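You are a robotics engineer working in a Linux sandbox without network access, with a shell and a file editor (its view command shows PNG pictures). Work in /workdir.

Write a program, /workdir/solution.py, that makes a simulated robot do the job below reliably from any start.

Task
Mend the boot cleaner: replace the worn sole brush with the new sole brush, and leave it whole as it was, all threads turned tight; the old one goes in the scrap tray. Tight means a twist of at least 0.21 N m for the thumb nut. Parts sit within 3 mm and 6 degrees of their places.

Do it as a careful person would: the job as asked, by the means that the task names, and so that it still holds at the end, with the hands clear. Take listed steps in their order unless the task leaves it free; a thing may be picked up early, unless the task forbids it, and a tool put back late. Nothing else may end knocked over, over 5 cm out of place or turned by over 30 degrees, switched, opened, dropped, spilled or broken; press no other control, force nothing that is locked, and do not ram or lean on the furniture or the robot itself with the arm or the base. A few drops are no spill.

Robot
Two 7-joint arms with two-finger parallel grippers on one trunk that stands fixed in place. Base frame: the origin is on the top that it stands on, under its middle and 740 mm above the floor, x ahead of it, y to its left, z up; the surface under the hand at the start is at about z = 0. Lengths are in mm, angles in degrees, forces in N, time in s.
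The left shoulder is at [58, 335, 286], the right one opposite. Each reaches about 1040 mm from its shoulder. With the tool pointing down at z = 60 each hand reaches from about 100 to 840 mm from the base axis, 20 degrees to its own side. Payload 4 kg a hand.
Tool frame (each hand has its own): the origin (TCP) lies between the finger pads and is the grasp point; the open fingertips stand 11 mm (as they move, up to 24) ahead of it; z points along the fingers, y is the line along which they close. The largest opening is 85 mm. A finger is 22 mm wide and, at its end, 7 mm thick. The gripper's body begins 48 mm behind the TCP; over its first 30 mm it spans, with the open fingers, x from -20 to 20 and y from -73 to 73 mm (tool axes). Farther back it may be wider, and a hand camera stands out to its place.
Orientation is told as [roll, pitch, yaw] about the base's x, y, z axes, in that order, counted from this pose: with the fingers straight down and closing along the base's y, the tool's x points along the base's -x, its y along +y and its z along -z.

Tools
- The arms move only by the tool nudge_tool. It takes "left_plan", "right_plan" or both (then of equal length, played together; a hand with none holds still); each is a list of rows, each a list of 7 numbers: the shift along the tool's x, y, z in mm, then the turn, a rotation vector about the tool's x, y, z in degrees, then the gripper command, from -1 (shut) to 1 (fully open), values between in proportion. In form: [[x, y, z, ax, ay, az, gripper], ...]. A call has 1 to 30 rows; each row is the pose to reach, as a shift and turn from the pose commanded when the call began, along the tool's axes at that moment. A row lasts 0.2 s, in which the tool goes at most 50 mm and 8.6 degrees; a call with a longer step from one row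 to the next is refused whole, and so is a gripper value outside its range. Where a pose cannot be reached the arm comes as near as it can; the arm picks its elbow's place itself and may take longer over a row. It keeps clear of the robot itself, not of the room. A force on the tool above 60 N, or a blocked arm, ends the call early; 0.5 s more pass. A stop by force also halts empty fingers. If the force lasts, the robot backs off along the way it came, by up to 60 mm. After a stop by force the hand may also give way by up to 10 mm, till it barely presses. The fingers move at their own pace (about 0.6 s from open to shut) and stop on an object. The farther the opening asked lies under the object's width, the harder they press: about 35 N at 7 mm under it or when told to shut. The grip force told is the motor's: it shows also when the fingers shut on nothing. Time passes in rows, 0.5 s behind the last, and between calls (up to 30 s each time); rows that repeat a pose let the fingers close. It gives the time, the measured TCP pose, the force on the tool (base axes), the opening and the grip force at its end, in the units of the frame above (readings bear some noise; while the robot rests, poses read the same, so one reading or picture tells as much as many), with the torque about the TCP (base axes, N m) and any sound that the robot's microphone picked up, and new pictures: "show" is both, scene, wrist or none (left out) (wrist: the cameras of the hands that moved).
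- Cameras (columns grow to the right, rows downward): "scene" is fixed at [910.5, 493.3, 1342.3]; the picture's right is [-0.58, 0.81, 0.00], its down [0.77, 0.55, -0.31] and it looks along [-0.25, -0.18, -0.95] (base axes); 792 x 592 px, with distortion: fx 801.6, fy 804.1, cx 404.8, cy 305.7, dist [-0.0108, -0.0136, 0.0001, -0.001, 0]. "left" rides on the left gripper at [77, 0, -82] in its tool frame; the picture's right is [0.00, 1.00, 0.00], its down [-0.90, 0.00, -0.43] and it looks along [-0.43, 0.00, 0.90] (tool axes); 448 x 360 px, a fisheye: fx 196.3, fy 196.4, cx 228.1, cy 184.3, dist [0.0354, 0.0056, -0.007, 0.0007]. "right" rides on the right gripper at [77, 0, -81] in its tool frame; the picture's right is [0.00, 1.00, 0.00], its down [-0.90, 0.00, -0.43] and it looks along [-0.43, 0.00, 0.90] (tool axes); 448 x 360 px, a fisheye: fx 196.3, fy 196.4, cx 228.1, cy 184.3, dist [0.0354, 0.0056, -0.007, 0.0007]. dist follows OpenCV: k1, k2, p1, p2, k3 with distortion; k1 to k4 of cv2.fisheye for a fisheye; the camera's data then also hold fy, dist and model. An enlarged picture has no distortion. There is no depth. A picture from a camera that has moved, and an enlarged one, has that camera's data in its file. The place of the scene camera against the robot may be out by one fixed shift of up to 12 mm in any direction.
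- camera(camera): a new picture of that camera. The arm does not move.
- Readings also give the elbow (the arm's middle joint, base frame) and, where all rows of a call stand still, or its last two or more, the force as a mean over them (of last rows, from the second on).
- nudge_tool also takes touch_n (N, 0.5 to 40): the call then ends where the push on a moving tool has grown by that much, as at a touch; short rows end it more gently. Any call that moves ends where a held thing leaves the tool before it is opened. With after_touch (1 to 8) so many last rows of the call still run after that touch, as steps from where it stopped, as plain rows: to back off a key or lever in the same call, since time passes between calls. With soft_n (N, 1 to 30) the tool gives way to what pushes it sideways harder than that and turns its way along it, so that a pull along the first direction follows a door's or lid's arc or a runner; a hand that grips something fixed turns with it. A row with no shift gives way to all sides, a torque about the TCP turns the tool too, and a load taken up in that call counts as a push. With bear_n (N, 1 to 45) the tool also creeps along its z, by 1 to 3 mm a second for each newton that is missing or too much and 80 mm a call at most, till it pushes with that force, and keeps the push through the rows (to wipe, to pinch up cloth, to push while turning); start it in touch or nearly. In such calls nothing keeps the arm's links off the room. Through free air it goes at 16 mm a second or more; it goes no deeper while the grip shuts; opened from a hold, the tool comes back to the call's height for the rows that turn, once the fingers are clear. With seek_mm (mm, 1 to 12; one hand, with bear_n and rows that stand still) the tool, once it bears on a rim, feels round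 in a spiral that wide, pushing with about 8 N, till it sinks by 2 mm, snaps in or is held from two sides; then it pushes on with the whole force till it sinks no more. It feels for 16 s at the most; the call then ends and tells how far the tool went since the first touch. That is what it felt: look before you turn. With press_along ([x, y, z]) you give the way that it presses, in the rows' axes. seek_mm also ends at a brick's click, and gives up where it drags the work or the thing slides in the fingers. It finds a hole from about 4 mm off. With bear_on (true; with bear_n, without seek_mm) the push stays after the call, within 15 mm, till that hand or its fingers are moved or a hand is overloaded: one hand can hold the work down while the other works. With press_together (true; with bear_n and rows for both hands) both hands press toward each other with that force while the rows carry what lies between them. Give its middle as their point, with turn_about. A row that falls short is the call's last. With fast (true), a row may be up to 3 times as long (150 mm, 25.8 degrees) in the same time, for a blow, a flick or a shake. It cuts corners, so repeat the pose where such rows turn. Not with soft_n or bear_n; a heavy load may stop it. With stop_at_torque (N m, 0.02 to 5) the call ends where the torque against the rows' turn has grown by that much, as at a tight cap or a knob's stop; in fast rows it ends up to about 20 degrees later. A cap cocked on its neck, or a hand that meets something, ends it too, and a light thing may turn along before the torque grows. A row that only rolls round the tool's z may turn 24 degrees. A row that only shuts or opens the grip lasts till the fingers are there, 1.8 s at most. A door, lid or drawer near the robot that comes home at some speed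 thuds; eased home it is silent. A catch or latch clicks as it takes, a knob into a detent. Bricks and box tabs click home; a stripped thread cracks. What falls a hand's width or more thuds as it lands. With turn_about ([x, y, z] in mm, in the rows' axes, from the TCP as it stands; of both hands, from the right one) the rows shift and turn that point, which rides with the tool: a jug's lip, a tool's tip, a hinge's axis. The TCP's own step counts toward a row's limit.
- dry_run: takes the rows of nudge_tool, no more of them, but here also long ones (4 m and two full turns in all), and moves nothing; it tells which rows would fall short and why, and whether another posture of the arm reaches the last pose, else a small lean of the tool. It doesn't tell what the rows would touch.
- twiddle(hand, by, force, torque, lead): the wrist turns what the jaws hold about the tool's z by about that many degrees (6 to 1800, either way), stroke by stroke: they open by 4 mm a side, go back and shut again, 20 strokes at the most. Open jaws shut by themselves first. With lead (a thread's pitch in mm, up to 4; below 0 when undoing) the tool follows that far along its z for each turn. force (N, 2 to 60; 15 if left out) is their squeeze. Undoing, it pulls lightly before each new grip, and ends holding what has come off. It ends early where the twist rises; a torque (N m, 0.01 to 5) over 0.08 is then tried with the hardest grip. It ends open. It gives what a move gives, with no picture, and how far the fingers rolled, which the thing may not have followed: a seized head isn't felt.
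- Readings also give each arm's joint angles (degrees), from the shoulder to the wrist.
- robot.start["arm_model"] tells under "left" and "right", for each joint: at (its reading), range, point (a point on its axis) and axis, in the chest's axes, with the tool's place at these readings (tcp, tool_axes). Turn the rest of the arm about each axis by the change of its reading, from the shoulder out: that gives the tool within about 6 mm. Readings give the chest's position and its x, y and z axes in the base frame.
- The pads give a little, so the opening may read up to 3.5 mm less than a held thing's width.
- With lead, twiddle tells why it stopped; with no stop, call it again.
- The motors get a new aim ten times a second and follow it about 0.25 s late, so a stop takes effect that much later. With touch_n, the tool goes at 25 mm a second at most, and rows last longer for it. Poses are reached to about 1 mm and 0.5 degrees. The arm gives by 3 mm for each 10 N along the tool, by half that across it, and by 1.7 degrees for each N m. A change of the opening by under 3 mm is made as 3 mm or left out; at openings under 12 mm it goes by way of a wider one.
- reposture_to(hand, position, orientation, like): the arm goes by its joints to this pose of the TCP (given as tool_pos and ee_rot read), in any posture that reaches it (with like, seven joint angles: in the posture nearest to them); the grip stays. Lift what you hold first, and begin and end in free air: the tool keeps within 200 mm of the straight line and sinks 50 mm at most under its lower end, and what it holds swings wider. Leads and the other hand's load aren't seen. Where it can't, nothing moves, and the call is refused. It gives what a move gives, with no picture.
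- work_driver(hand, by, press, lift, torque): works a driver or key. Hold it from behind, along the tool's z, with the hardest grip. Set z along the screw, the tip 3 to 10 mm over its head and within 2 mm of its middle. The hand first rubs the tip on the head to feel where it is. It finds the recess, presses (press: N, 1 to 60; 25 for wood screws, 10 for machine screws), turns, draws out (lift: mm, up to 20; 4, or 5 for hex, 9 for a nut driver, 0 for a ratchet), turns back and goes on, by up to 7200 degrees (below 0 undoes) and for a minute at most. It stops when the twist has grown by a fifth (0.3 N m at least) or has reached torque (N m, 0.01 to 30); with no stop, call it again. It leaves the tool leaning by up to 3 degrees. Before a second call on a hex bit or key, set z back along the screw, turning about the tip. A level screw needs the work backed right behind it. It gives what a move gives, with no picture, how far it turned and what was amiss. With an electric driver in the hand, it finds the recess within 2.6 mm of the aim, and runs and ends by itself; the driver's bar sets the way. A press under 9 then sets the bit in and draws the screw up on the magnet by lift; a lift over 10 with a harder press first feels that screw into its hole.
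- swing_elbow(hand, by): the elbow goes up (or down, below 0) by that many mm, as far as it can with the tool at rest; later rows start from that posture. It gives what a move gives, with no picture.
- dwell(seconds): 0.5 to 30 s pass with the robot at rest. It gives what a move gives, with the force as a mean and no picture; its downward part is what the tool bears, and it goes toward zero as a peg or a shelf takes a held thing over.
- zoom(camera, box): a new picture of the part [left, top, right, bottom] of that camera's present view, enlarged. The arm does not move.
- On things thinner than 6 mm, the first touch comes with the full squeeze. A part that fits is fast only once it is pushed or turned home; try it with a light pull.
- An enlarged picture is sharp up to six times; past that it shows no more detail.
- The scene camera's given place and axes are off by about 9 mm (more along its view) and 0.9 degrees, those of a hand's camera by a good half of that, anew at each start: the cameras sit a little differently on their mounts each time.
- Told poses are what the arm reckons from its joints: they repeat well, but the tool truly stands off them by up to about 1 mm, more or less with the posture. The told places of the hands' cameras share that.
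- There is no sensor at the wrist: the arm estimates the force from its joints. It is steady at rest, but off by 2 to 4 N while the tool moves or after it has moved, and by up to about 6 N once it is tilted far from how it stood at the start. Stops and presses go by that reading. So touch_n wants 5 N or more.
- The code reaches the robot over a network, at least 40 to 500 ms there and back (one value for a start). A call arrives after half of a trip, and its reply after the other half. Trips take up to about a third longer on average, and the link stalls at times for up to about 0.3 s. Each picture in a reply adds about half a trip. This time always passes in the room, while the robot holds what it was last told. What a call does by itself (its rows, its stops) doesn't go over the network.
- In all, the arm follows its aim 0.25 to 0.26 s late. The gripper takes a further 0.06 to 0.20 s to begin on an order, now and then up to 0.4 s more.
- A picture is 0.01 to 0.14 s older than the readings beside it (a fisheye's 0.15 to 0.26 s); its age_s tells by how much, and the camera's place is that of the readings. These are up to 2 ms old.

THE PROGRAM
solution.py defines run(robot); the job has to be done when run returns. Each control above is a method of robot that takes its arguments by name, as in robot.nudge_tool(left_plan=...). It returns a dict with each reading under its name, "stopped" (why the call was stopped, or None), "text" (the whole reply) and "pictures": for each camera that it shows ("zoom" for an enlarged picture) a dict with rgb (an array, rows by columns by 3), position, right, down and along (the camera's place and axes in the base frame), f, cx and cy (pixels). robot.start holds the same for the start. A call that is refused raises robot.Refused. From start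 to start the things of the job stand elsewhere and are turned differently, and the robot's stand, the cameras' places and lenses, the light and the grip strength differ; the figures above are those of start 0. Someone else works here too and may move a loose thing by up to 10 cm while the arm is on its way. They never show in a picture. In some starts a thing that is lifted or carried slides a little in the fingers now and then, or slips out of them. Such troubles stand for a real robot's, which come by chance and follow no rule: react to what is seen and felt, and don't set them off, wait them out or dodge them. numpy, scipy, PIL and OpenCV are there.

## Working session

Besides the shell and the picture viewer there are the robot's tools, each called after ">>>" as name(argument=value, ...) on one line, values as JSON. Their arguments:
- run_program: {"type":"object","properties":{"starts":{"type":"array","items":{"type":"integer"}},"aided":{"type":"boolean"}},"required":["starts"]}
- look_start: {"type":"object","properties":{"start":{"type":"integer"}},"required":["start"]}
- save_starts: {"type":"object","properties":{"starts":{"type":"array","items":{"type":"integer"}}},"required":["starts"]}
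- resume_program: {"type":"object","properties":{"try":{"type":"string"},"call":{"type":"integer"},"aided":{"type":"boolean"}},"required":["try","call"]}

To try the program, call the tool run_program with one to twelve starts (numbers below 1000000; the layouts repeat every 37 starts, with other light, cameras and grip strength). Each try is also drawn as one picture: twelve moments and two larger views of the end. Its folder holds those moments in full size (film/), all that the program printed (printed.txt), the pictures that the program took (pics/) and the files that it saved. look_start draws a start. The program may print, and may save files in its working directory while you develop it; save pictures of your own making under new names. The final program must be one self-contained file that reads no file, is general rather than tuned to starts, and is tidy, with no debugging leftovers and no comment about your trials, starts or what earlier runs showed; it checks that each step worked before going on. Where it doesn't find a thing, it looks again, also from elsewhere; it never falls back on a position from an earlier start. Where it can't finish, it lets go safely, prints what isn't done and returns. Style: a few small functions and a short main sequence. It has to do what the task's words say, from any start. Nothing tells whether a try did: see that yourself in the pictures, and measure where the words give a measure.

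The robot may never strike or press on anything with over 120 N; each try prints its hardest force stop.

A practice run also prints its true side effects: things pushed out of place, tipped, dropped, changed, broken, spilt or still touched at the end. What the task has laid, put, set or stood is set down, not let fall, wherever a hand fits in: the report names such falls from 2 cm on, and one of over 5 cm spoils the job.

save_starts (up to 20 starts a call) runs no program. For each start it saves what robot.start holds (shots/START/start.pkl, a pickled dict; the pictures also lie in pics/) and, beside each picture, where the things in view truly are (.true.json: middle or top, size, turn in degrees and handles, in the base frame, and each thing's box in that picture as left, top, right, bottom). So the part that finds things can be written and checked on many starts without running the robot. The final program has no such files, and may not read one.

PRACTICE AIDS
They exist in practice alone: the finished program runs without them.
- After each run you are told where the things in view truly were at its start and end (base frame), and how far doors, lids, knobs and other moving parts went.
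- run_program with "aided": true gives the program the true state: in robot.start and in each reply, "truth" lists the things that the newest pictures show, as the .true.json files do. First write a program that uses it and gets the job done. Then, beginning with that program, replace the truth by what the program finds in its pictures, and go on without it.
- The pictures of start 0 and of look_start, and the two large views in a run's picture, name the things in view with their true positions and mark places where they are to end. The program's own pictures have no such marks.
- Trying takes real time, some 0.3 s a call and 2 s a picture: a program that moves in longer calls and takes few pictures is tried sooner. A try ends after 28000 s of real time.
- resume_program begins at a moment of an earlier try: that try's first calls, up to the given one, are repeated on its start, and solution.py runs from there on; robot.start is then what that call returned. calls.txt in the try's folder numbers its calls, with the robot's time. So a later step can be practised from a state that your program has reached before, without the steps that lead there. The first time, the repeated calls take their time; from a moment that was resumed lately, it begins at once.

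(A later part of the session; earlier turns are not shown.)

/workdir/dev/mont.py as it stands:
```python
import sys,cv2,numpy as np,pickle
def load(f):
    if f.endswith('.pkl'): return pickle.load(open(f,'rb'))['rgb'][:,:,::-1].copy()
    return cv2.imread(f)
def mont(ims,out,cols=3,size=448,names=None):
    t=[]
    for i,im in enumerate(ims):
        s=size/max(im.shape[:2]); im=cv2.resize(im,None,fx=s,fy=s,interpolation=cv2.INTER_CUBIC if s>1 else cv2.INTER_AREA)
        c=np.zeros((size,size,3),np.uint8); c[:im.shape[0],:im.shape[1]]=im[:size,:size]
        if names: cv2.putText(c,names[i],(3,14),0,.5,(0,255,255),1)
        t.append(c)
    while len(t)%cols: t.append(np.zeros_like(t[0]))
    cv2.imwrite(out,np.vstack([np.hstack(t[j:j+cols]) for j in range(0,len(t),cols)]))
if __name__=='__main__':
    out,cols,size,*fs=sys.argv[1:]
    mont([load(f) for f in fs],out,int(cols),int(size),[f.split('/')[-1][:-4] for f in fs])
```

```bash
cd /workdir; cat src/c_vision.py; cat dev/off.py
```

```text
# ---------------------------------------------------------------- vision

CUES = {"green": [-0.5, 1, -0.5], "warm": [0.5, 0, -0.5], "red": [0.5, -0.5, 0], "dark": [-0.17] * 3}
FULL_CONTRAST = 0.12


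class View:
    """A picture and the pose of its camera, corrected by the error of the camera's mount."""

    def __init__(self, picture, mount=np.eye(4)):
        self.lens = picture
        self.told = pose(*picture["position"])
        axes = np.c_[picture["right"], picture["down"], picture["along"]]
        self.told[:3, :3] = Rotation.from_matrix(axes).as_matrix()
        self.pose = self.told @ mount
        if "rgb" in picture:
            smooth = cv2.GaussianBlur(picture["rgb"].astype(np.float32), (0, 0), 0.7)
            self.colours = np.log(smooth + 25)

    def project(self, points):
        x, y, z = np.moveaxis(apply(inv(self.pose), points), -1, 0)
        model, k = self.lens.get("model"), self.lens.get("dist")
        if model == "fisheye":
            r = np.hypot(x, y) + 1e-9
            t = np.arctan2(r, z)
            scale = np.where(t < 1.1, t * np.polyval([*k[::-1], 1], t * t), 9) / r
        else:
            scale = 1 / np.maximum(z, 1e-3)
            if model == "radial":
                scale = scale * np.polyval([k[1], k[0], 1], np.minimum((x * x + y * y) * scale ** 2, 2))
        f, fy = self.lens["f"], self.lens.get("fy", self.lens["f"])
        return np.stack([self.lens["cx"] + f * x * scale, self.lens["cy"] + fy * y * scale], -1)

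    def sample(self, pixels):
        """Log colours at pixels; NaN outside the picture."""
        flat = np.clip(pixels, -9, 9999).astype(np.float32).reshape(-1, pixels.shape[-2], 2)
        parts = [cv2.remap(self.colours, flat[i:i + 30000], None, cv2.INTER_LINEAR, borderValue=(np.nan,) * 3)
                 for i in range(0, len(flat), 30000)]
        return np.concatenate(parts).reshape(*pixels.shape[:-1], 3)


def contrast(inside, outside, cue):
    change = np.nan_to_num(inside - outside)
    if cue == "any":
        return 0.5 * norm(change, axis=-1)
    return change @ np.float32(CUES[cue])


def hidden(eye, points, solids):
    """Which points lie behind one of the solids, each a (pose, block) pair."""
    behind = np.zeros(len(points), bool)
    for T, box in solids:
        start, ray = apply(inv(T), eye), (points - eye) @ T[:3, :3]
        cuts = (box[:, None] - start) / np.where(np.abs(ray) < 1e-9, 1e-9, ray)
        enter, leave = cuts.min(0).max(1), cuts.max(0).min(1)
        behind |= (enter < leave) & (leave > 0) & ((1 - enter) * norm(ray, axis=1) > 3)
    return behind


def best_match(view, shape, guess, shifts, turns, slack):
    """Tries the shape at shifts (base frame) and turns of guess; gives the best pose and its score."""
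    best, best_score = guess, -1.0
    outlines = [o for o in shape.outlines if np.ptp(o.points[:, 0]) > 3 * slack]
    shifts = np.c_[shifts, np.zeros(len(shifts))]
    for turn in turns:
        T = guess @ pose(yaw=turn)
        eyes = apply(inv(T), view.pose[:3, 3] - shifts)
        scores = []
        for outline in outlines:
            some = slice(None, None, 2 if slack < 2.5 else 4)
            rim = apply(T, outline.silhouette(eyes)[:, some]) + shifts[:, None]
            out = slack * outline.normals[some] @ T[:3, :3].T
            gain = contrast(view.sample(view.project(rim - out)), view.sample(view.project(rim + out)), outline.cue)
            scores.append(np.tanh(gain / FULL_CONTRAST))
        score = np.concatenate(scores, axis=1).mean(1)
        if score.max() > best_score:
            best, best_score = pose(*shifts[score.argmax()]) @ T, score.max()
    return best, best_score


def find_edges(view, shape, T, reach, solids):
    """Seeks the picture's edge within reach mm of each visible point of the shape's outlines.

    Gives the points (part frame), their edges' pixels and normals, the mm per pixel there and
    how many points were in sight.
    """
    eye, found, in_sight = view.pose[:3, 3], [], 0
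    solids = solids + [(T, box) for box in shape.blocks]
    for outline in shape.outlines:
        local = outline.silhouette(apply(inv(T), eye))
        rim, out = apply(T, local), outline.normals @ T[:3, :3].T
        pixel = view.project(rim)
        along = view.project(rim + 0.1 * np.cross(out, T[:3, 2])) - pixel
        along /= norm(along, axis=1, keepdims=True) + 1e-12
        across = along[:, ::-1] * [1, -1]
        across *= np.sign(((view.project(rim + 0.1 * out) - pixel) * across).sum(1))[:, None]
        grain = ((rim - eye) @ view.pose[:3, 2]) / view.lens["f"]
        half = max(2.5, reach / max(np.median(grain), 0.05))
        offsets = span(half + 1.5, 0.5)
        lines = pixel[:, None] + offsets[:, None] * across[:, None]
        profile = np.mean([view.sample(lines + k * along[:, None]) for k in (-1.5, 0, 1.5)], axis=0)
        gain = contrast(profile[:, :-4], profile[:, 4:], outline.cue)
        offsets = offsets[2:-2]
        peaks = (gain[:, 1:-1] >= gain[:, :-2]) & (gain[:, 1:-1] > gain[:, 2:])
        i = 1 + (peaks * gain[:, 1:-1] * np.exp(-0.5 * (offsets[1:-1] / half) ** 2)).argmax(1)
        a, b, c = (gain[np.arange(len(i)), i + k] for k in (-1, 0, 1))
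        offset = offsets[i] + 0.25 * (c - a) / np.maximum(2 * b - a - c, 1e-6)
        seen = np.isfinite(profile).all((1, 2)) & ~hidden(eye, rim, solids)
        good = seen & (b > FULL_CONTRAST / 4) & (b >= a) & (b >= c)
        in_sight += seen.sum()
        found.append(np.c_[local, pixel + offset[:, None] * across, across, grain][good])
    return np.concatenate(found), in_sight


def misfit(view, T, edges):
    """How many pixels each edge lies off the outline."""
    return ((view.project(apply(T, edges[:, :3])) - edges[:, 3:5]) * edges[:, 5:7]).sum(1)


FLAT = np.array([30, 30, 1e-3, 1e-3, 1e-3, 20])
LEVEL = np.array([30, 30, 10, 1e-3, 1e-3, 20])
FREE = np.array([30, 30, 10, 10, 10, 20])


def refine(views, shape, T, freedom, solids, reaches=(3, 1.5, 0.8)):
    """Fits the outlines to the views' edges; gives the pose and the share of them that match."""
    for reach in reaches:
        edges, in_sight = zip(*(find_edges(view, shape, T, reach, solids) for view in views))
        if sum(map(len, edges)) < 15:
            return T, 0.0

        def errors(d):
            return np.concatenate([misfit(v, T @ step(d * freedom), e) for v, e in zip(views, edges)] + [d])
        fit = least_squares(errors, np.zeros(6), loss="cauchy", f_scale=max(0.7, reach), max_nfev=25)
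        T = T @ step(fit.x * freedom)
    grain = np.concatenate(edges)[:, 7]
    close = np.abs(fit.fun[:-6]) < np.maximum(1.0, 0.6 / grain)
    return T, close.sum() / max(sum(in_sight), 40)


def calibrate(views, T, solids):
    """Fits the mount's error and the base's pose to views of the base from several hand poses."""
    mount, spread = inv(views[0].told) @ views[0].pose, np.array([5, 5, 5, 1, 1, 1])

    def place(x):
        for view in views:
            view.pose = view.told @ mount @ step(x[:6] * spread)
        return T @ step(x[6:] * FLAT)
    own = [refine([v], BASE, best_match(v, BASE, T, grid(span(24, 3), span(24, 3)), span(4, 2), 3)[0], FREE, solids)[0]
           for v in views]
    edges = [find_edges(view, BASE, fitted, 1, solids)[0] for view, fitted in zip(views, own)]

    def errors(x):
        base = place(x)
        return np.concatenate([misfit(v, base, e) * e[:, 7] for v, e in zip(views, edges)] + [x])
    x = least_squares(errors, np.zeros(12), loss="soft_l1", f_scale=0.5).x
    return mount @ step(x[:6] * spread), place(x), np.median(np.abs(errors(x)))

import glob,pickle,sys,time
sys.path.insert(0,'/workdir/dev')
from mont import mont
for f in sorted(glob.glob('/workdir/src/[a-d]_*.py')): exec(compile(open(f).read(),f,'exec'))
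np.set_printoptions(precision=2,suppress=True,linewidth=200)
def brief(T): return np.r_[T[:3,3],yaw_of(T),Rotation.from_matrix(T[:3,:3]).as_euler('xyz',degrees=True)[[1,0]]]
def draw(view,items,solids=[],k=2,edges=True):
    im=cv2.resize(view.lens['rgb'][:,:,::-1].copy(),None,fx=k,fy=k,interpolation=cv2.INTER_CUBIC)
    for shape,T in items:
        for o in shape.outlines:
            P=apply(T,o.silhouette(apply(inv(T),view.pose[:3,3]))); h=hidden(view.pose[:3,3],P,solids+[(T,b) for b in shape.blocks])
            for u,hh in zip(view.project(P),h):
                if np.abs(u).max()<5000: cv2.circle(im,tuple(np.round(((u+.5)*k-.5)*16).astype(int)),20,(255,120,0) if hh else (255,0,255),-1,cv2.LINE_AA,4)
    return im
def sides(view,shape,T,solids=[],reach=2):
    for k,o in enumerate(shape.outlines):
        s=Shape([o],shape.blocks); e,n=find_edges(view,s,T,reach,solids)
        if not len(e): continue
        r=-misfit(view,T,e)*e[:,7]
        idx=np.argmin(norm(e[:,None,:2]-o.points[None,:,:2],axis=2),1); N=o.normals[idx]; out=[]
        for name,v in(('+x',[1,0,0]),('-x',[-1,0,0]),('+y',[0,1,0]),('-y',[0,-1,0])):
            m=N@v>.8
            if m.sum()>1: out.append(f"{name}{'b' if np.median(e[m,2])<o.points[0,2]-.1 else 't'} {np.median(r[m]):+.2f}({m.sum()})")
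        print('      outline',k,' '.join(out))
```

```bash
cd /workdir; cat dev/lib1.py; cat solution.py | tail -150
```

```text
import numpy as np, pickle, cv2
from scipy.spatial.transform import Rotation as Rot
np.set_printoptions(precision=1, suppress=True, linewidth=200)
FLIP=np.array([-1.,1,-1])
def pose(x=0,y=0,z=0,yaw=0,pitch=0,roll=0):
    T=np.eye(4); T[:3,:3]=Rot.from_euler('xyz',[roll,pitch,yaw],degrees=True).as_matrix(); T[:3,3]=x,y,z; return T
inv=np.linalg.inv
def wrap(a): return (a+180)%360-180
def yaw_of(T): return np.degrees(np.arctan2(T[1,0],T[0,0]))
def raised(T,dz): return pose(z=dz)@T
def at_z(T,z): return raised(T,z-T[2,3])
def delta(A,B):
    D=inv(A)@B; return np.r_[D[:3,3],np.degrees(Rot.from_matrix(D[:3,:3]).as_rotvec())]
class Arm:
    def __init__(s,robot,side):
        s.robot,s.side=robot,side; s.sign=1 if side=='left' else -1
        s.foot=np.array([60,330.*s.sign]); s.state=robot.start; s.aim=s.pose; s.width=85; s.n=0
    def read(s,k): return s.state[f'{s.side}_{k}']
    @property
    def pose(s):
        r=s.read('ee_rot'); return pose(*s.read('tool_pos'),r[2],r[1],r[0])
    def brief(s,tag):
        l=s.state
        extra=[x[:150] for x in l['text'].split('\n') if not x.startswith(('left_','right_','chest','time')) and 'joints allow' not in x]
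        print(f"{tag} t{l['time']} p{s.read('tool_pos')} r{s.read('ee_rot')} err{delta(s.aim,s.pose)} F{s.read('ft_force')} Tz{s.read('torque')[2]} o{s.read('opening')}/{s.read('grip_force')} q3,7 {s.read('joint angles')[2]},{s.read('joint angles')[6]}",extra or '')
    def call(s,name,**kw):
        s.state=getattr(s.robot,name)(**kw); s.brief(name)
        if name in('twiddle','reposture_to'): s.aim=s.pose
        return s.state
    def play(s,rows,tag='play',**kw):
        for i in range(0,len(rows),30):
            part=rows[i:i+30]
            plan=[[*map(float,d*np.r_[FLIP,FLIP]),float(np.clip(w/42.5-1,-1,1))] for d,w in part]
            s.state=s.robot.nudge_tool(**{s.side+'_plan':plan},**kw)
            d=part[-1][0]; D=np.eye(4); D[:3,3]=d[:3]; D[:3,:3]=Rot.from_rotvec(d[3:],degrees=True).as_matrix()
            s.aim=s.aim@D; s.width=part[-1][1]; s.brief(tag)
            if s.state['stopped'] or 'out of reach' in s.state['text'] or 'bear_n' in kw or 'soft_n' in kw: s.aim=s.pose
        return s.state['stopped']
    def follow(s,poses,tag,**kw):
        for i in range(0,len(poses),20):
            st=s.play([(delta(s.aim,T),s.width) for T in poses[i:i+20]],tag,**kw)
            if st: return st
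    def line(s,T,step=45,**kw):
        d=delta(s.aim,T); n=int(max(1,np.ceil(np.linalg.norm(d[:3])/step),np.ceil(np.linalg.norm(d[3:])/8)))
        return s.play([(d*i/n,s.width) for i in range(1,n+1)],'line',**kw)
    def polar(s,T):
        v=T[:2,3]-s.foot; az=np.degrees(np.arctan2(v[1],v[0]))
        return np.array([np.hypot(*v),az,T[2,3],wrap(yaw_of(T)-az-180),np.degrees(np.arcsin(-T[2,0]))])
    def travel(s,T):
        a,b=s.polar(s.aim),s.polar(T); w=-s.sign*s.read('joint angles')[6]; a[3]=w+wrap(a[3]-w)
        d=b-a; n=int(np.ceil(max(1,np.linalg.norm([d[0],np.radians(d[1])*max(a[0],b[0]),d[2]])/45,np.hypot(d[1]+d[3],d[4])/8)))
        P=[]
        for i in range(1,n+1):
            r,az,z,rho,pit=a+d*i/n; P.append(pose(*(s.foot+r*np.array([np.cos(np.radians(az)),np.sin(np.radians(az))])),z,az+rho+180,pit))
        return s.follow(P,'travel')
    def grip(s,w): s.play([(np.zeros(6),w)],'grip')
    def hand_at(s,xy,z,rho):
        v=np.array(xy[:2])-s.foot; return pose(xy[0],xy[1],z,np.degrees(np.arctan2(v[1],v[0]))+180+rho)
    def best(s,T):
        return min((T,T@pose(yaw=180)),key=lambda H:abs(s.polar(H)[3]))
    def shot(s,name,box=None):
        r=s.robot.zoom(camera=s.side,box=[int(b) for b in box]) if box is not None else s.robot.camera(camera=s.side)
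        pic=dict(r['pictures']['zoom' if box is not None else s.side]); pic['hand']=s.pose; pic['truth']=r.get('truth'); pic['opening']=s.read('opening')
        s.n+=1; pickle.dump(pic,open(f'{s.side[0]}{s.n:02d}_{name}.pkl','wb')); return pic
    def pix(s,P):
        k=[0.0354,0.0056,-0.007,0.0007]
        q=(inv(s.pose)@np.r_[P[:3],1])[:3]*FLIP-[77,0,-82]
        v=np.array([[0,1,0],[-.9025,0,-.4307],[-.4307,0,.9025]])@q
        r=np.hypot(v[0],v[1]); th=np.arctan2(r,v[2])
        return np.array([228,184])+196.3*th*(1+k[0]*th**2+k[1]*th**4+k[2]*th**6+k[3]*th**8)*v[:2]/max(r,1e-9)
    def look(s,name,T,half):
        u=s.pix(T[:3,3]); return s.shot(name,[max(0,u[0]-half),max(0,u[1]-half),min(448,u[0]+half),min(360,u[1]+half)])
def truth(pic,*names):
    for t in pic['truth']:
        if t['name'] in names: print('   TRUTH',t['name'],t.get('centre'),t['yaw'],t.get('tilt'))
def stroke(a,deg,dz,back=True,**kw):
    n=int(np.ceil(abs(deg)/24)); r=lambda f,z:np.array([0,0,z,0,0,deg*f])
    rows=[(r(0,0),20)]+[(r(i/n,dz*i/n),20) for i in range(1,n+1)]
    if back: rows+=[(r(1,dz),20),(r(1,dz),42)]+[(r(1-i/n,dz),42) for i in range(1,n+1)]
    return a.play(rows,'stroke',**kw)
def park(a):
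    a.travel(pose(460,330*a.sign,430,90*a.sign)); a.travel(pose(420,330*a.sign,480,180))
    a.travel(pose(390,330*a.sign,660,180,40))
import numpy as np, pickle, cv2
from scipy.spatial.transform import Rotation as Rot
np.set_printoptions(precision=1, suppress=True, linewidth=200)
FLIP=np.array([-1.,1,-1])
def pose(x=0,y=0,z=0,yaw=0,pitch=0,roll=0):
    T=np.eye(4); T[:3,:3]=Rot.from_euler('xyz',[roll,pitch,yaw],degrees=True).as_matrix(); T[:3,3]=x,y,z; return T
inv=np.linalg.inv
def wrap(a): return (a+180)%360-180
def yaw_of(T): return np.degrees(np.arctan2(T[1,0],T[0,0]))
def raised(T,dz): return pose(z=dz)@T
def at_z(T,z): return raised(T,z-T[2,3])
def delta(A,B):
    D=inv(A)@B; return np.r_[D[:3,3],np.degrees(Rot.from_matrix(D[:3,:3]).as_rotvec())]
class Arm:
    def __init__(s,robot,side):
        s.robot,s.side=robot,side; s.sign=1 if side=='left' else -1
        s.foot=np.array([60,330.*s.sign]); s.state=robot.start; s.aim=s.pose; s.width=85; s.n=0
    def read(s,k): return s.state[f'{s.side}_{k}']
    @property
    def pose(s):
        r=s.read('ee_rot'); return pose(*s.read('tool_pos'),r[2],r[1],r[0])
    def brief(s,tag):
        l=s.state
        extra=[x[:150] for x in l['text'].split('\n') if not x.startswith(('left_','right_','chest','time')) and 'joints allow' not in x]
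        print(f"{tag} t{l['time']} p{s.read('tool_pos')} r{s.read('ee_rot')} err{delta(s.aim,s.pose)} F{s.read('ft_force')} Tz{s.read('torque')[2]} o{s.read('opening')}/{s.read('grip_force')} q3,7 {s.read('joint angles')[2]},{s.read('joint angles')[6]}",extra or '')
    def call(s,name,**kw):
        s.state=getattr(s.robot,name)(**kw); s.brief(name)
        if name in('twiddle','reposture_to'): s.aim=s.pose
        return s.state
    def play(s,rows,tag='play',**kw):
        for i in range(0,len(rows),30):
            part=rows[i:i+30]
            plan=[[*map(float,d*np.r_[FLIP,FLIP]),float(np.clip(w/42.5-1,-1,1))] for d,w in part]
            s.state=s.robot.nudge_tool(**{s.side+'_plan':plan},**kw)
            d=part[-1][0]; D=np.eye(4); D[:3,3]=d[:3]; D[:3,:3]=Rot.from_rotvec(d[3:],degrees=True).as_matrix()
            s.aim=s.aim@D; s.width=part[-1][1]; s.brief(tag)
            if s.state['stopped'] or 'out of reach' in s.state['text'] or 'bear_n' in kw or 'soft_n' in kw: s.aim=s.pose
        return s.state['stopped']
    def follow(s,poses,tag,**kw):
        for i in range(0,len(poses),20):
            st=s.play([(delta(s.aim,T),s.width) for T in poses[i:i+20]],tag,**kw)
            if st: return st
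    def line(s,T,step=45,**kw):
        d=delta(s.aim,T); n=int(max(1,np.ceil(np.linalg.norm(d[:3])/step),np.ceil(np.linalg.norm(d[3:])/8)))
        return s.play([(d*i/n,s.width) for i in range(1,n+1)],'line',**kw)
    def polar(s,T):
        v=T[:2,3]-s.foot; az=np.degrees(np.arctan2(v[1],v[0]))
        return np.array([np.hypot(*v),az,T[2,3],wrap(yaw_of(T)-az-180),np.degrees(np.arcsin(-T[2,0]))])
    def travel(s,T):
        a,b=s.polar(s.aim),s.polar(T); w=-s.sign*s.read('joint angles')[6]; a[3]=w+wrap(a[3]-w)
        d=b-a; n=int(np.ceil(max(1,np.linalg.norm([d[0],np.radians(d[1])*max(a[0],b[0]),d[2]])/45,np.hypot(d[1]+d[3],d[4])/8)))
        P=[]
        for i in range(1,n+1):
            r,az,z,rho,pit=a+d*i/n; P.append(pose(*(s.foot+r*np.array([np.cos(np.radians(az)),np.sin(np.radians(az))])),z,az+rho+180,pit))
        return s.follow(P,'travel')
    def grip(s,w): s.play([(np.zeros(6),w)],'grip')
    def hand_at(s,xy,z,rho):
        v=np.array(xy[:2])-s.foot; return pose(xy[0],xy[1],z,np.degrees(np.arctan2(v[1],v[0]))+180+rho)
    def best(s,T):
        return min((T,T@pose(yaw=180)),key=lambda H:abs(s.polar(H)[3]))
    def shot(s,name,box=None):
        r=s.robot.zoom(camera=s.side,box=[int(b) for b in box]) if box is not None else s.robot.camera(camera=s.side)
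        pic=dict(r['pictures']['zoom' if box is not None else s.side]); pic['hand']=s.pose; pic['truth']=r.get('truth'); pic['opening']=s.read('opening')
        s.n+=1; pickle.dump(pic,open(f'{s.side[0]}{s.n:02d}_{name}.pkl','wb')); return pic
    def pix(s,P):
        k=[0.0354,0.0056,-0.007,0.0007]
        q=(inv(s.pose)@np.r_[P[:3],1])[:3]*FLIP-[77,0,-82]
        v=np.array([[0,1,0],[-.9025,0,-.4307],[-.4307,0,.9025]])@q
        r=np.hypot(v[0],v[1]); th=np.arctan2(r,v[2])
        return np.array([228,184])+196.3*th*(1+k[0]*th**2+k[1]*th**4+k[2]*th**6+k[3]*th**8)*v[:2]/max(r,1e-9)
    def look(s,name,T,half):
        u=s.pix(T[:3,3]); return s.shot(name,[max(0,u[0]-half),max(0,u[1]-half),min(448,u[0]+half),min(360,u[1]+half)])
def truth(pic,*names):
    for t in pic['truth']:
        if t['name'] in names: print('   TRUTH',t['name'],t.get('centre'),t['yaw'],t.get('tilt'))
def stroke(a,deg,dz,back=True,**kw):
    n=int(np.ceil(abs(deg)/24)); r=lambda f,z:np.array([0,0,z,0,0,deg*f])
    rows=[(r(0,0),20)]+[(r(i/n,dz*i/n),20) for i in range(1,n+1)]
    if back: rows+=[(r(1,dz),20),(r(1,dz),42)]+[(r(1-i/n,dz),42) for i in range(1,n+1)]
    return a.play(rows,'stroke',**kw)
def park(a):
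    a.travel(pose(460,330*a.sign,430,90*a.sign)); a.travel(pose(420,330*a.sign,480,180))
    a.travel(pose(390,330*a.sign,660,180,40))
def run(robot):
    a,b=Arm(robot,'left'),Arm(robot,'right')
    B=pose(478,276,0,166)
    park(b); print(b.read('joint angles')); b.shot('park')
    a.width=85
    a.travel(a.hand_at((478,200),400,0)); a.shot('survey')
    for k,(dx,dy,z,yaw) in enumerate([(0,0,260,90),(0,0,260,-90),(0,0,190,0)]):
        a.travel(B@pose(dx,dy,z,yaw)); a.look('cal',B@pose(z=60),125)
        a.look('calnut',B@pose(100,0,120),40)
    spots=[(230,20),(300,-20)]
    for k,sx in enumerate((100,-100)):
        P=(B@pose(sx))[:2,3]; a.width=42
        a.travel(a.hand_at(P,180,-108)); a.line(a.hand_at(P,135,-108))
        for i in range(10): stroke(a,216,.75)
        for i in range(4):
            H=a.aim; stroke(a,216,.75,back=False); U=a.aim
            if not a.line(raised(U,12),touch_n=6): break
            a.line(U); a.grip(42); a.travel(raised(H,.75))
        else: return
        a.line(raised(a.aim,20)); truth(a.look('nuthand',raised(a.pose,-10),45),'thumb nut','boot cleaner base')
        a.look('post',B@pose(sx,0,115),40)
        Q=a.hand_at(spots[k],27,60); a.travel(at_z(Q,170)); a.line(raised(Q,6)); a.line(raised(Q,-4),touch_n=5); a.grip(44)
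        a.line(at_z(Q,80)); a.line(at_z(Q,80)@pose(50)); truth(a.look('nuttable',at_z(Q,16),40),'thumb nut'); a.line(at_z(Q,180))
    spots=[(330,110),(430,50)]
    for k,sx in enumerate((100,-100)):
        H=a.best(B@pose(sx,0,100)); a.width=70
        a.travel(at_z(H,180)); a.look('sidepost',B@pose(sx,0,109),50); a.line(H); a.grip(30); a.look('sidegrip',raised(a.pose,9),70)
        a.line(at_z(H,205),step=20); truth(a.look('sidehand',raised(a.pose,0),70),'side brush'); a.shot('sidehand')
        Q=a.hand_at(spots[k],66,60); a.travel(at_z(Q,205)); a.line(raised(Q,6)); a.line(raised(Q,-4),touch_n=5); a.grip(70)
        a.line(at_z(Q,150)); truth(a.look('sidetable',at_z(Q,60),60),'side brush'); a.line(at_z(Q,150)@pose(70)); a.look('sidetable',at_z(Q,60),60); a.line(at_z(Q,180))
    a.width=85
    a.travel(B@pose(0,0,220,90)@pose(60)); a.look('frameon',B@pose(z=40),120); a.look('frameon',B@pose(100,0,40),45)
    H=a.best(B@pose(0,0,52)); a.travel(at_z(H,180)); a.look('frameon',B@pose(z=40),120); a.line(H); a.grip(60); a.shot('framegrip')
    a.line(at_z(H,165),step=15); truth(a.shot('framehand'),'keeper frame'); a.look('framehand',a.pose@pose(-100,0,-20),45); a.look('framehand',a.pose@pose(-40,0,-20),130)
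    Q=a.best(pose(620,60,22,30)); a.travel(at_z(Q,165)); a.line(raised(Q,6)); a.line(raised(Q,-4),touch_n=5); a.grip(85)
    a.line(at_z(Q,160)); truth(a.look('frametable',at_z(Q,0),130),'keeper frame'); a.travel(a.best(at_z(Q,160)@pose(yaw=90))@pose(60)); a.look('frametable',at_z(Q,0),120); a.look('frametable',at_z(Q,0)@pose(100),45)
    a.travel(a.best(B@pose(0,0,220,90))@pose(60)); a.look('wornon',B@pose(z=40),120)
    H=a.best(B@pose(0,0,40)); a.width=72; a.travel(at_z(H,180)); a.line(H); a.grip(30); a.shot('worngrip')
    a.line(at_z(H,165),step=25); truth(a.look('wornhand',a.pose@pose(-20,0,-10),150),'worn sole brush')
    Q=a.best(pose(770,275,30,0)); a.travel(at_z(Q,165)@pose(40)); a.shot('tray'); a.line(raised(Q,10)); a.line(raised(Q,-4),touch_n=5); a.grip(66)
    a.line(at_z(Q,160)); truth(a.shot('tray'),'worn sole brush')
    a.travel(a.best(B@pose(0,0,200,90))@pose(70)); a.look('bare',B@pose(z=40),120); a.look('bare',B@pose(85,0,14),45)
    a.travel(a.best(B@pose(0,0,150,90))@pose(-20)); a.look('bare',B@pose(90,0,60),70)
    a.travel(a.best(B@pose(100,0,150,90))@pose(77)); a.look('bare',B@pose(100,0,110),38)
    a.travel(a.best(pose(250,220,220,136))@pose(60)); a.look('new',pose(220,238,16),90)
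```

View /workdir/start0/pics/000_scene.png

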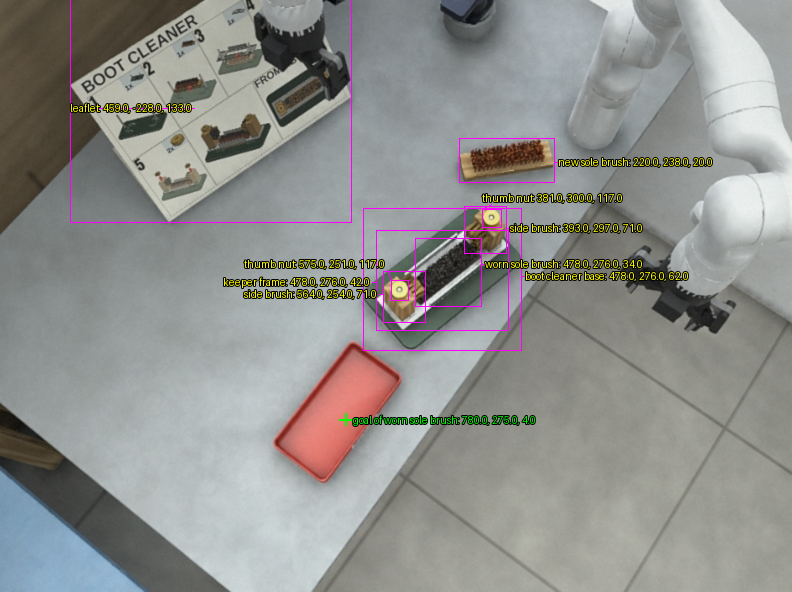

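```bash
cd /workdir; cat dev/mont.py; ls shots/0 shots/0/pics; python3 - <<'E'
import json,pickle,glob
import numpy as np
for s in range(27):
    t=json.load(open(glob.glob(f'shots/{s}/pics/*scene*.true.json')[0]))
    if s==0: print(json.dumps(t)[:3000])
    d=pickle.load(open(f'shots/{s}/start.pkl','rb'))
    tt=t if isinstance(t,list) else t.get('things')
    o={}
    for x in tt: o.setdefault(x['name'],x)
    f=lambda n:(lambda x:f"({x['centre'][0]:.0f},{x['centre'][1]:.0f},{x['yaw']:.0f})")(o[n]) if n in o and 'centre' in o[n] else '-'
    print(s,'base',f('boot cleaner base'),'new',f('new sole brush'),'tray',f('scrap tray'),'L',np.round(d['left_tool_pos']),d['left_ee_rot'][2],'R',np.round(d['right_tool_pos']),d['right_ee_rot'][2],'cam',np.round(d['pictures']['scene']['position']), [n for n in o if n not in('boot cleaner base','new sole brush','scrap tray','thumb nut','side brush','keeper frame','worn sole brush')])
E
```

```text
import sys,cv2,numpy as np,pickle
def load(f):
    if f.endswith('.pkl'): return pickle.load(open(f,'rb'))['rgb'][:,:,::-1].copy()
    return cv2.imread(f)
def mont(ims,out,cols=3,size=448,names=None):
    t=[]
    for i,im in enumerate(ims):
        s=size/max(im.shape[:2]); im=cv2.resize(im,None,fx=s,fy=s,interpolation=cv2.INTER_CUBIC if s>1 else cv2.INTER_AREA)
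        c=np.zeros((size,size,3),np.uint8); c[:im.shape[0],:im.shape[1]]=im[:size,:size]
        if names: cv2.putText(c,names[i],(3,14),0,.5,(0,255,255),1)
        t.append(c)
    while len(t)%cols: t.append(np.zeros_like(t[0]))
    cv2.imwrite(out,np.vstack([np.hstack(t[j:j+cols]) for j in range(0,len(t),cols)]))
if __name__=='__main__':
    out,cols,size,*fs=sys.argv[1:]
    mont([load(f) for f in fs],out,int(cols),int(size),[f.split('/')[-1][:-4] for f in fs])
shots/0:
pics
start.pkl

shots/0/pics:
000_left.json
000_left.png
000_left.true.json
000_right.json
000_right.png
000_right.true.json
000_scene.json
000_scene.png
000_scene.true.json
{"time_s": 0.0, "things": [{"name": "boot cleaner base", "centre": [478.0, 276.0, 62.0], "size": [270.0, 140.0, 123.0], "yaw": 166.0, "tilt": 0, "foot_top_z": [0.0, 123.0], "box": [363, 208, 521, 350]}, {"name": "keeper frame", "centre": [478.0, 276.0, 42.0], "size": [244.0, 72.0, 24.0], "yaw": 166.0, "tilt": 0, "foot_top_z": [30.0, 54.0], "box": [376, 230, 508, 330]}, {"name": "new sole brush", "centre": [220.0, 238.0, 20.0], "size": [170.0, 50.0, 40.0], "yaw": 136.0, "tilt": 0, "foot_top_z": [0.0, 40.0], "box": [459, 138, 554, 182]}, {"name": "side brush", "centre": [564.0, 254.0, 71.0], "size": [54.0, 50.0, 75.0], "yaw": 166.0, "tilt": 0, "foot_top_z": [34.0, 109.0], "box": [383, 271, 425, 322]}, {"name": "side brush", "centre": [393.0, 297.0, 71.0], "size": [54.0, 50.0, 75.0], "yaw": -14.0, "tilt": 0, "foot_top_z": [34.0, 109.0], "box": [464, 206, 506, 253]}, {"name": "thumb nut", "centre": [575.0, 251.0, 117.0], "size": [30.0, 30.0, 16.0], "yaw": 166.0, "tilt": 0, "foot_top_z": [109.0, 125.0], "box": [391, 280, 408, 300]}, {"name": "thumb nut", "centre": [381.0, 300.0, 117.0], "size": [30.0, 30.0, 16.0], "yaw": 166.0, "tilt":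 0, "foot_top_z": [109.0, 125.0], "box": [482, 209, 501, 227]}, {"name": "worn sole brush", "centre": [478.0, 276.0, 34.0], "size": [170.0, 50.0, 40.0], "yaw": 166.0, "tilt": 0, "foot_top_z": [14.0, 54.0], "box": [415, 238, 481, 306]}, {"name": "scrap", "top": [780.0, 275.0, 4.0], "size": [214.0, 104.0], "yaw": 180.0}, {"name": "leaflet", "centre": [459.0, -228.0, 133.0], "size": [420.0, 193.0, 265.0], "yaw": 165.0, "tilt": 0, "foot_top_z": [0.0, 265.0], "box": [70, -4, 351, 222]}]}
0 base (478,276,166) new (220,238,136) tray - L [430. 593. 312.] 0.0 R [460.   0. 363.] 0.0 cam [ 910.  493. 1342.] ['scrap', 'leaflet']
1 base (209,-38,95) new (216,288,-20) tray (275,-380,90) L [436. 149. 330.] 0.0 R [ 405. -219.  379.] 0.0 cam [ 385.  -18. 1085.] ['scrap']
2 base (544,64,-150) new (278,220,176) tray - L [364. 282. 376.] 0.0 R [373. -49. 327.] 0.2 cam [ 616.  295. 1093.] ['scrap', 'leaflet']
3 base (481,171,-135) new (236,179,113) tray - L [329. 320. 380.] 0.0 R [376.  13. 283.] 0.0 cam [ 759.  271. 1064.] ['scrap', 'leaflet']
4 base (209,5,59) new (242,315,64) tray (275,-280,90) L [326. 188. 388.] 0.0 R [ 449. -102.  314.] 0.0 cam [ 387.  -23. 1075.] ['scrap']
5 base (447,126,-152) new (210,260,123) tray - L [447. 439. 319.] 0.0 R [375. -34. 356.] 0.0 cam [ 856.  269. 1050.] ['scrap', 'leaflet']
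6 base (460,181,143) new (202,206,-93) tray - L [441. 459. 345.] 0.0 R [372.  58. 284.] 0.0 cam [959. 644. 818.] ['scrap', 'leaflet']
7 base (487,78,-175) new (182,249,-101) tray - L [342. 307. 370.] 0.0 R [372. -53. 317.] 0.0 cam [1114.  654.  690.] ['scrap', 'leaflet']
8 base (232,-233,93) new (242,28,60) tray (225,-530,90) L [460. -17. 409.] 0.0 R [ 405. -421.  304.] -0.2 cam [ 286. -582. 1033.] ['scrap']
9 base (210,40,22) new (326,284,-134) tray (375,-280,90) L [335. 172. 408.] 0.0 R [366. -86. 329.] 0.1 cam [ 582.  -30. 1047.] ['scrap']
10 base (248,6,28) new (295,397,84) tray (375,-380,90) L [345. 151. 404.] 0.0 R [366. -88. 342.] 0.0 cam [ 515.  114. 1132.] ['scrap']
11 base (493,246,-174) new (163,114,-111) tray - L [390. 501. 396.] 0.0 R [375.  30. 325.] 0.0 cam [1038.  708.  652.] ['scrap', 'leaflet']
12 base (483,137,-175) new (266,281,-73) tray - L [420. 485. 339.] 0.1 R [374. -41. 332.] 0.0 cam [ 541.  436. 1058.] ['scrap', 'leaflet']
13 base (202,-31,81) new (253,225,102) tray (225,-330,90) L [340. 161. 409.] -0.1 R [ 412. -205.  390.] 0.0 cam [ 464. -136. 1019.] ['scrap']
14 base (542,-106,-19) new (913,-217,88) tray (399,-296,-1) L [368.  75. 358.] 0.1 R [ 454. -300.  344.] -0.1 cam [ 679. -455. 1104.] ['scrap', 'leaflet']
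15 base (462,97,156) new (265,297,-157) tray (780,275,180) L [480. 404. 313.] 0.1 R [374. -49. 338.] 0.1 cam [ 276.  291. 1062.] ['scrap', 'leaflet']
16 base (546,73,-163) new (279,309,131) tray (600,283,-3) L [439. 320. 320.] 0.0 R [374. -42. 330.] 0.0 cam [ 384.  316. 1107.] ['scrap', 'leaflet']
17 base (283,-252,93) new (257,79,-31) tray (325,-530,90) L [459. -13. 374.] -0.1 R [ 353. -456.  373.] -0.1 cam [ 322. -179. 1112.] ['scrap']
18 base (204,8,84) new (249,213,176) tray (225,-330,90) L [414. 200. 345.] 0.0 R [ 442. -126.  327.] 0.0 cam [ 421. -211. 1051.] ['scrap']
19 base (246,10,27) new (259,220,147) tray (325,-330,90) L [432. 158. 324.] 0.0 R [ 428. -169.  371.] 0.0 cam [ 565. -162.  996.] ['scrap']
20 base (501,224,-133) new (238,126,-109) tray - L [388. 465. 342.] -0.1 R [376. -20. 336.] -0.1 cam [ 414.  382. 1118.] ['scrap', 'leaflet']
21 base (486,142,174) new (230,227,-160) tray - L [418. 468. 391.] 0.0 R [459. -11. 374.] 0.1 cam [ 682.  469. 1014.] ['scrap', 'leaflet']
22 base (400,264,159) new (122,141,64) tray - L [425. 478. 317.] 0.1 R [376.   3. 386.] -0.1 cam [ 603.  308. 1089.] ['scrap', 'leaflet']
23 base (471,167,-147) new (253,227,86) tray - L [413. 354. 384.] 0.0 R [375. -28. 392.] 0.0 cam [ 616.  372. 1074.] ['scrap', 'leaflet']
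24 base (466,178,-151) new (175,203,110) tray (780,275,180) L [483. 418. 306.] -0.1 R [376.  -9. 391.] -0.1 cam [ 685.  340. 1063.] ['scrap', 'leaflet']
25 base (467,123,-111) new (251,162,-88) tray - L [449. 306. 346.] 0.1 R [375. -36. 398.] -0.1 cam [ 835.  366. 1015.] ['scrap', 'leaflet']
26 base (450,193,-133) new (188,165,122) tray (780,275,180) L [485. 404. 310.] 0.0 R [375.  19. 340.] 0.1 cam [ 544.  334. 1076.] ['scrap', 'leaflet']
```

```bash
cd /workdir; python3 - <<'E'
import sys; sys.path.insert(0,'dev')
from mont import *
for k,r in enumerate([range(0,9),range(9,18),range(18,27)]):
    ims=[cv2.imread(f'shots/{s}/pics/000_scene.png') for s in r]
    ims=[cv2.putText(cv2.resize(im,(600,448),interpolation=cv2.INTER_AREA),str(s),(5,25),0,.8,(0,255,255),2) for im,s in zip(ims,r)]
    cv2.imwrite(f'/tmp/sc{k}.png',np.vstack([np.hstack(ims[i:i+3]) for i in (0,3,6)]))
E
```

```text
(no output)
```

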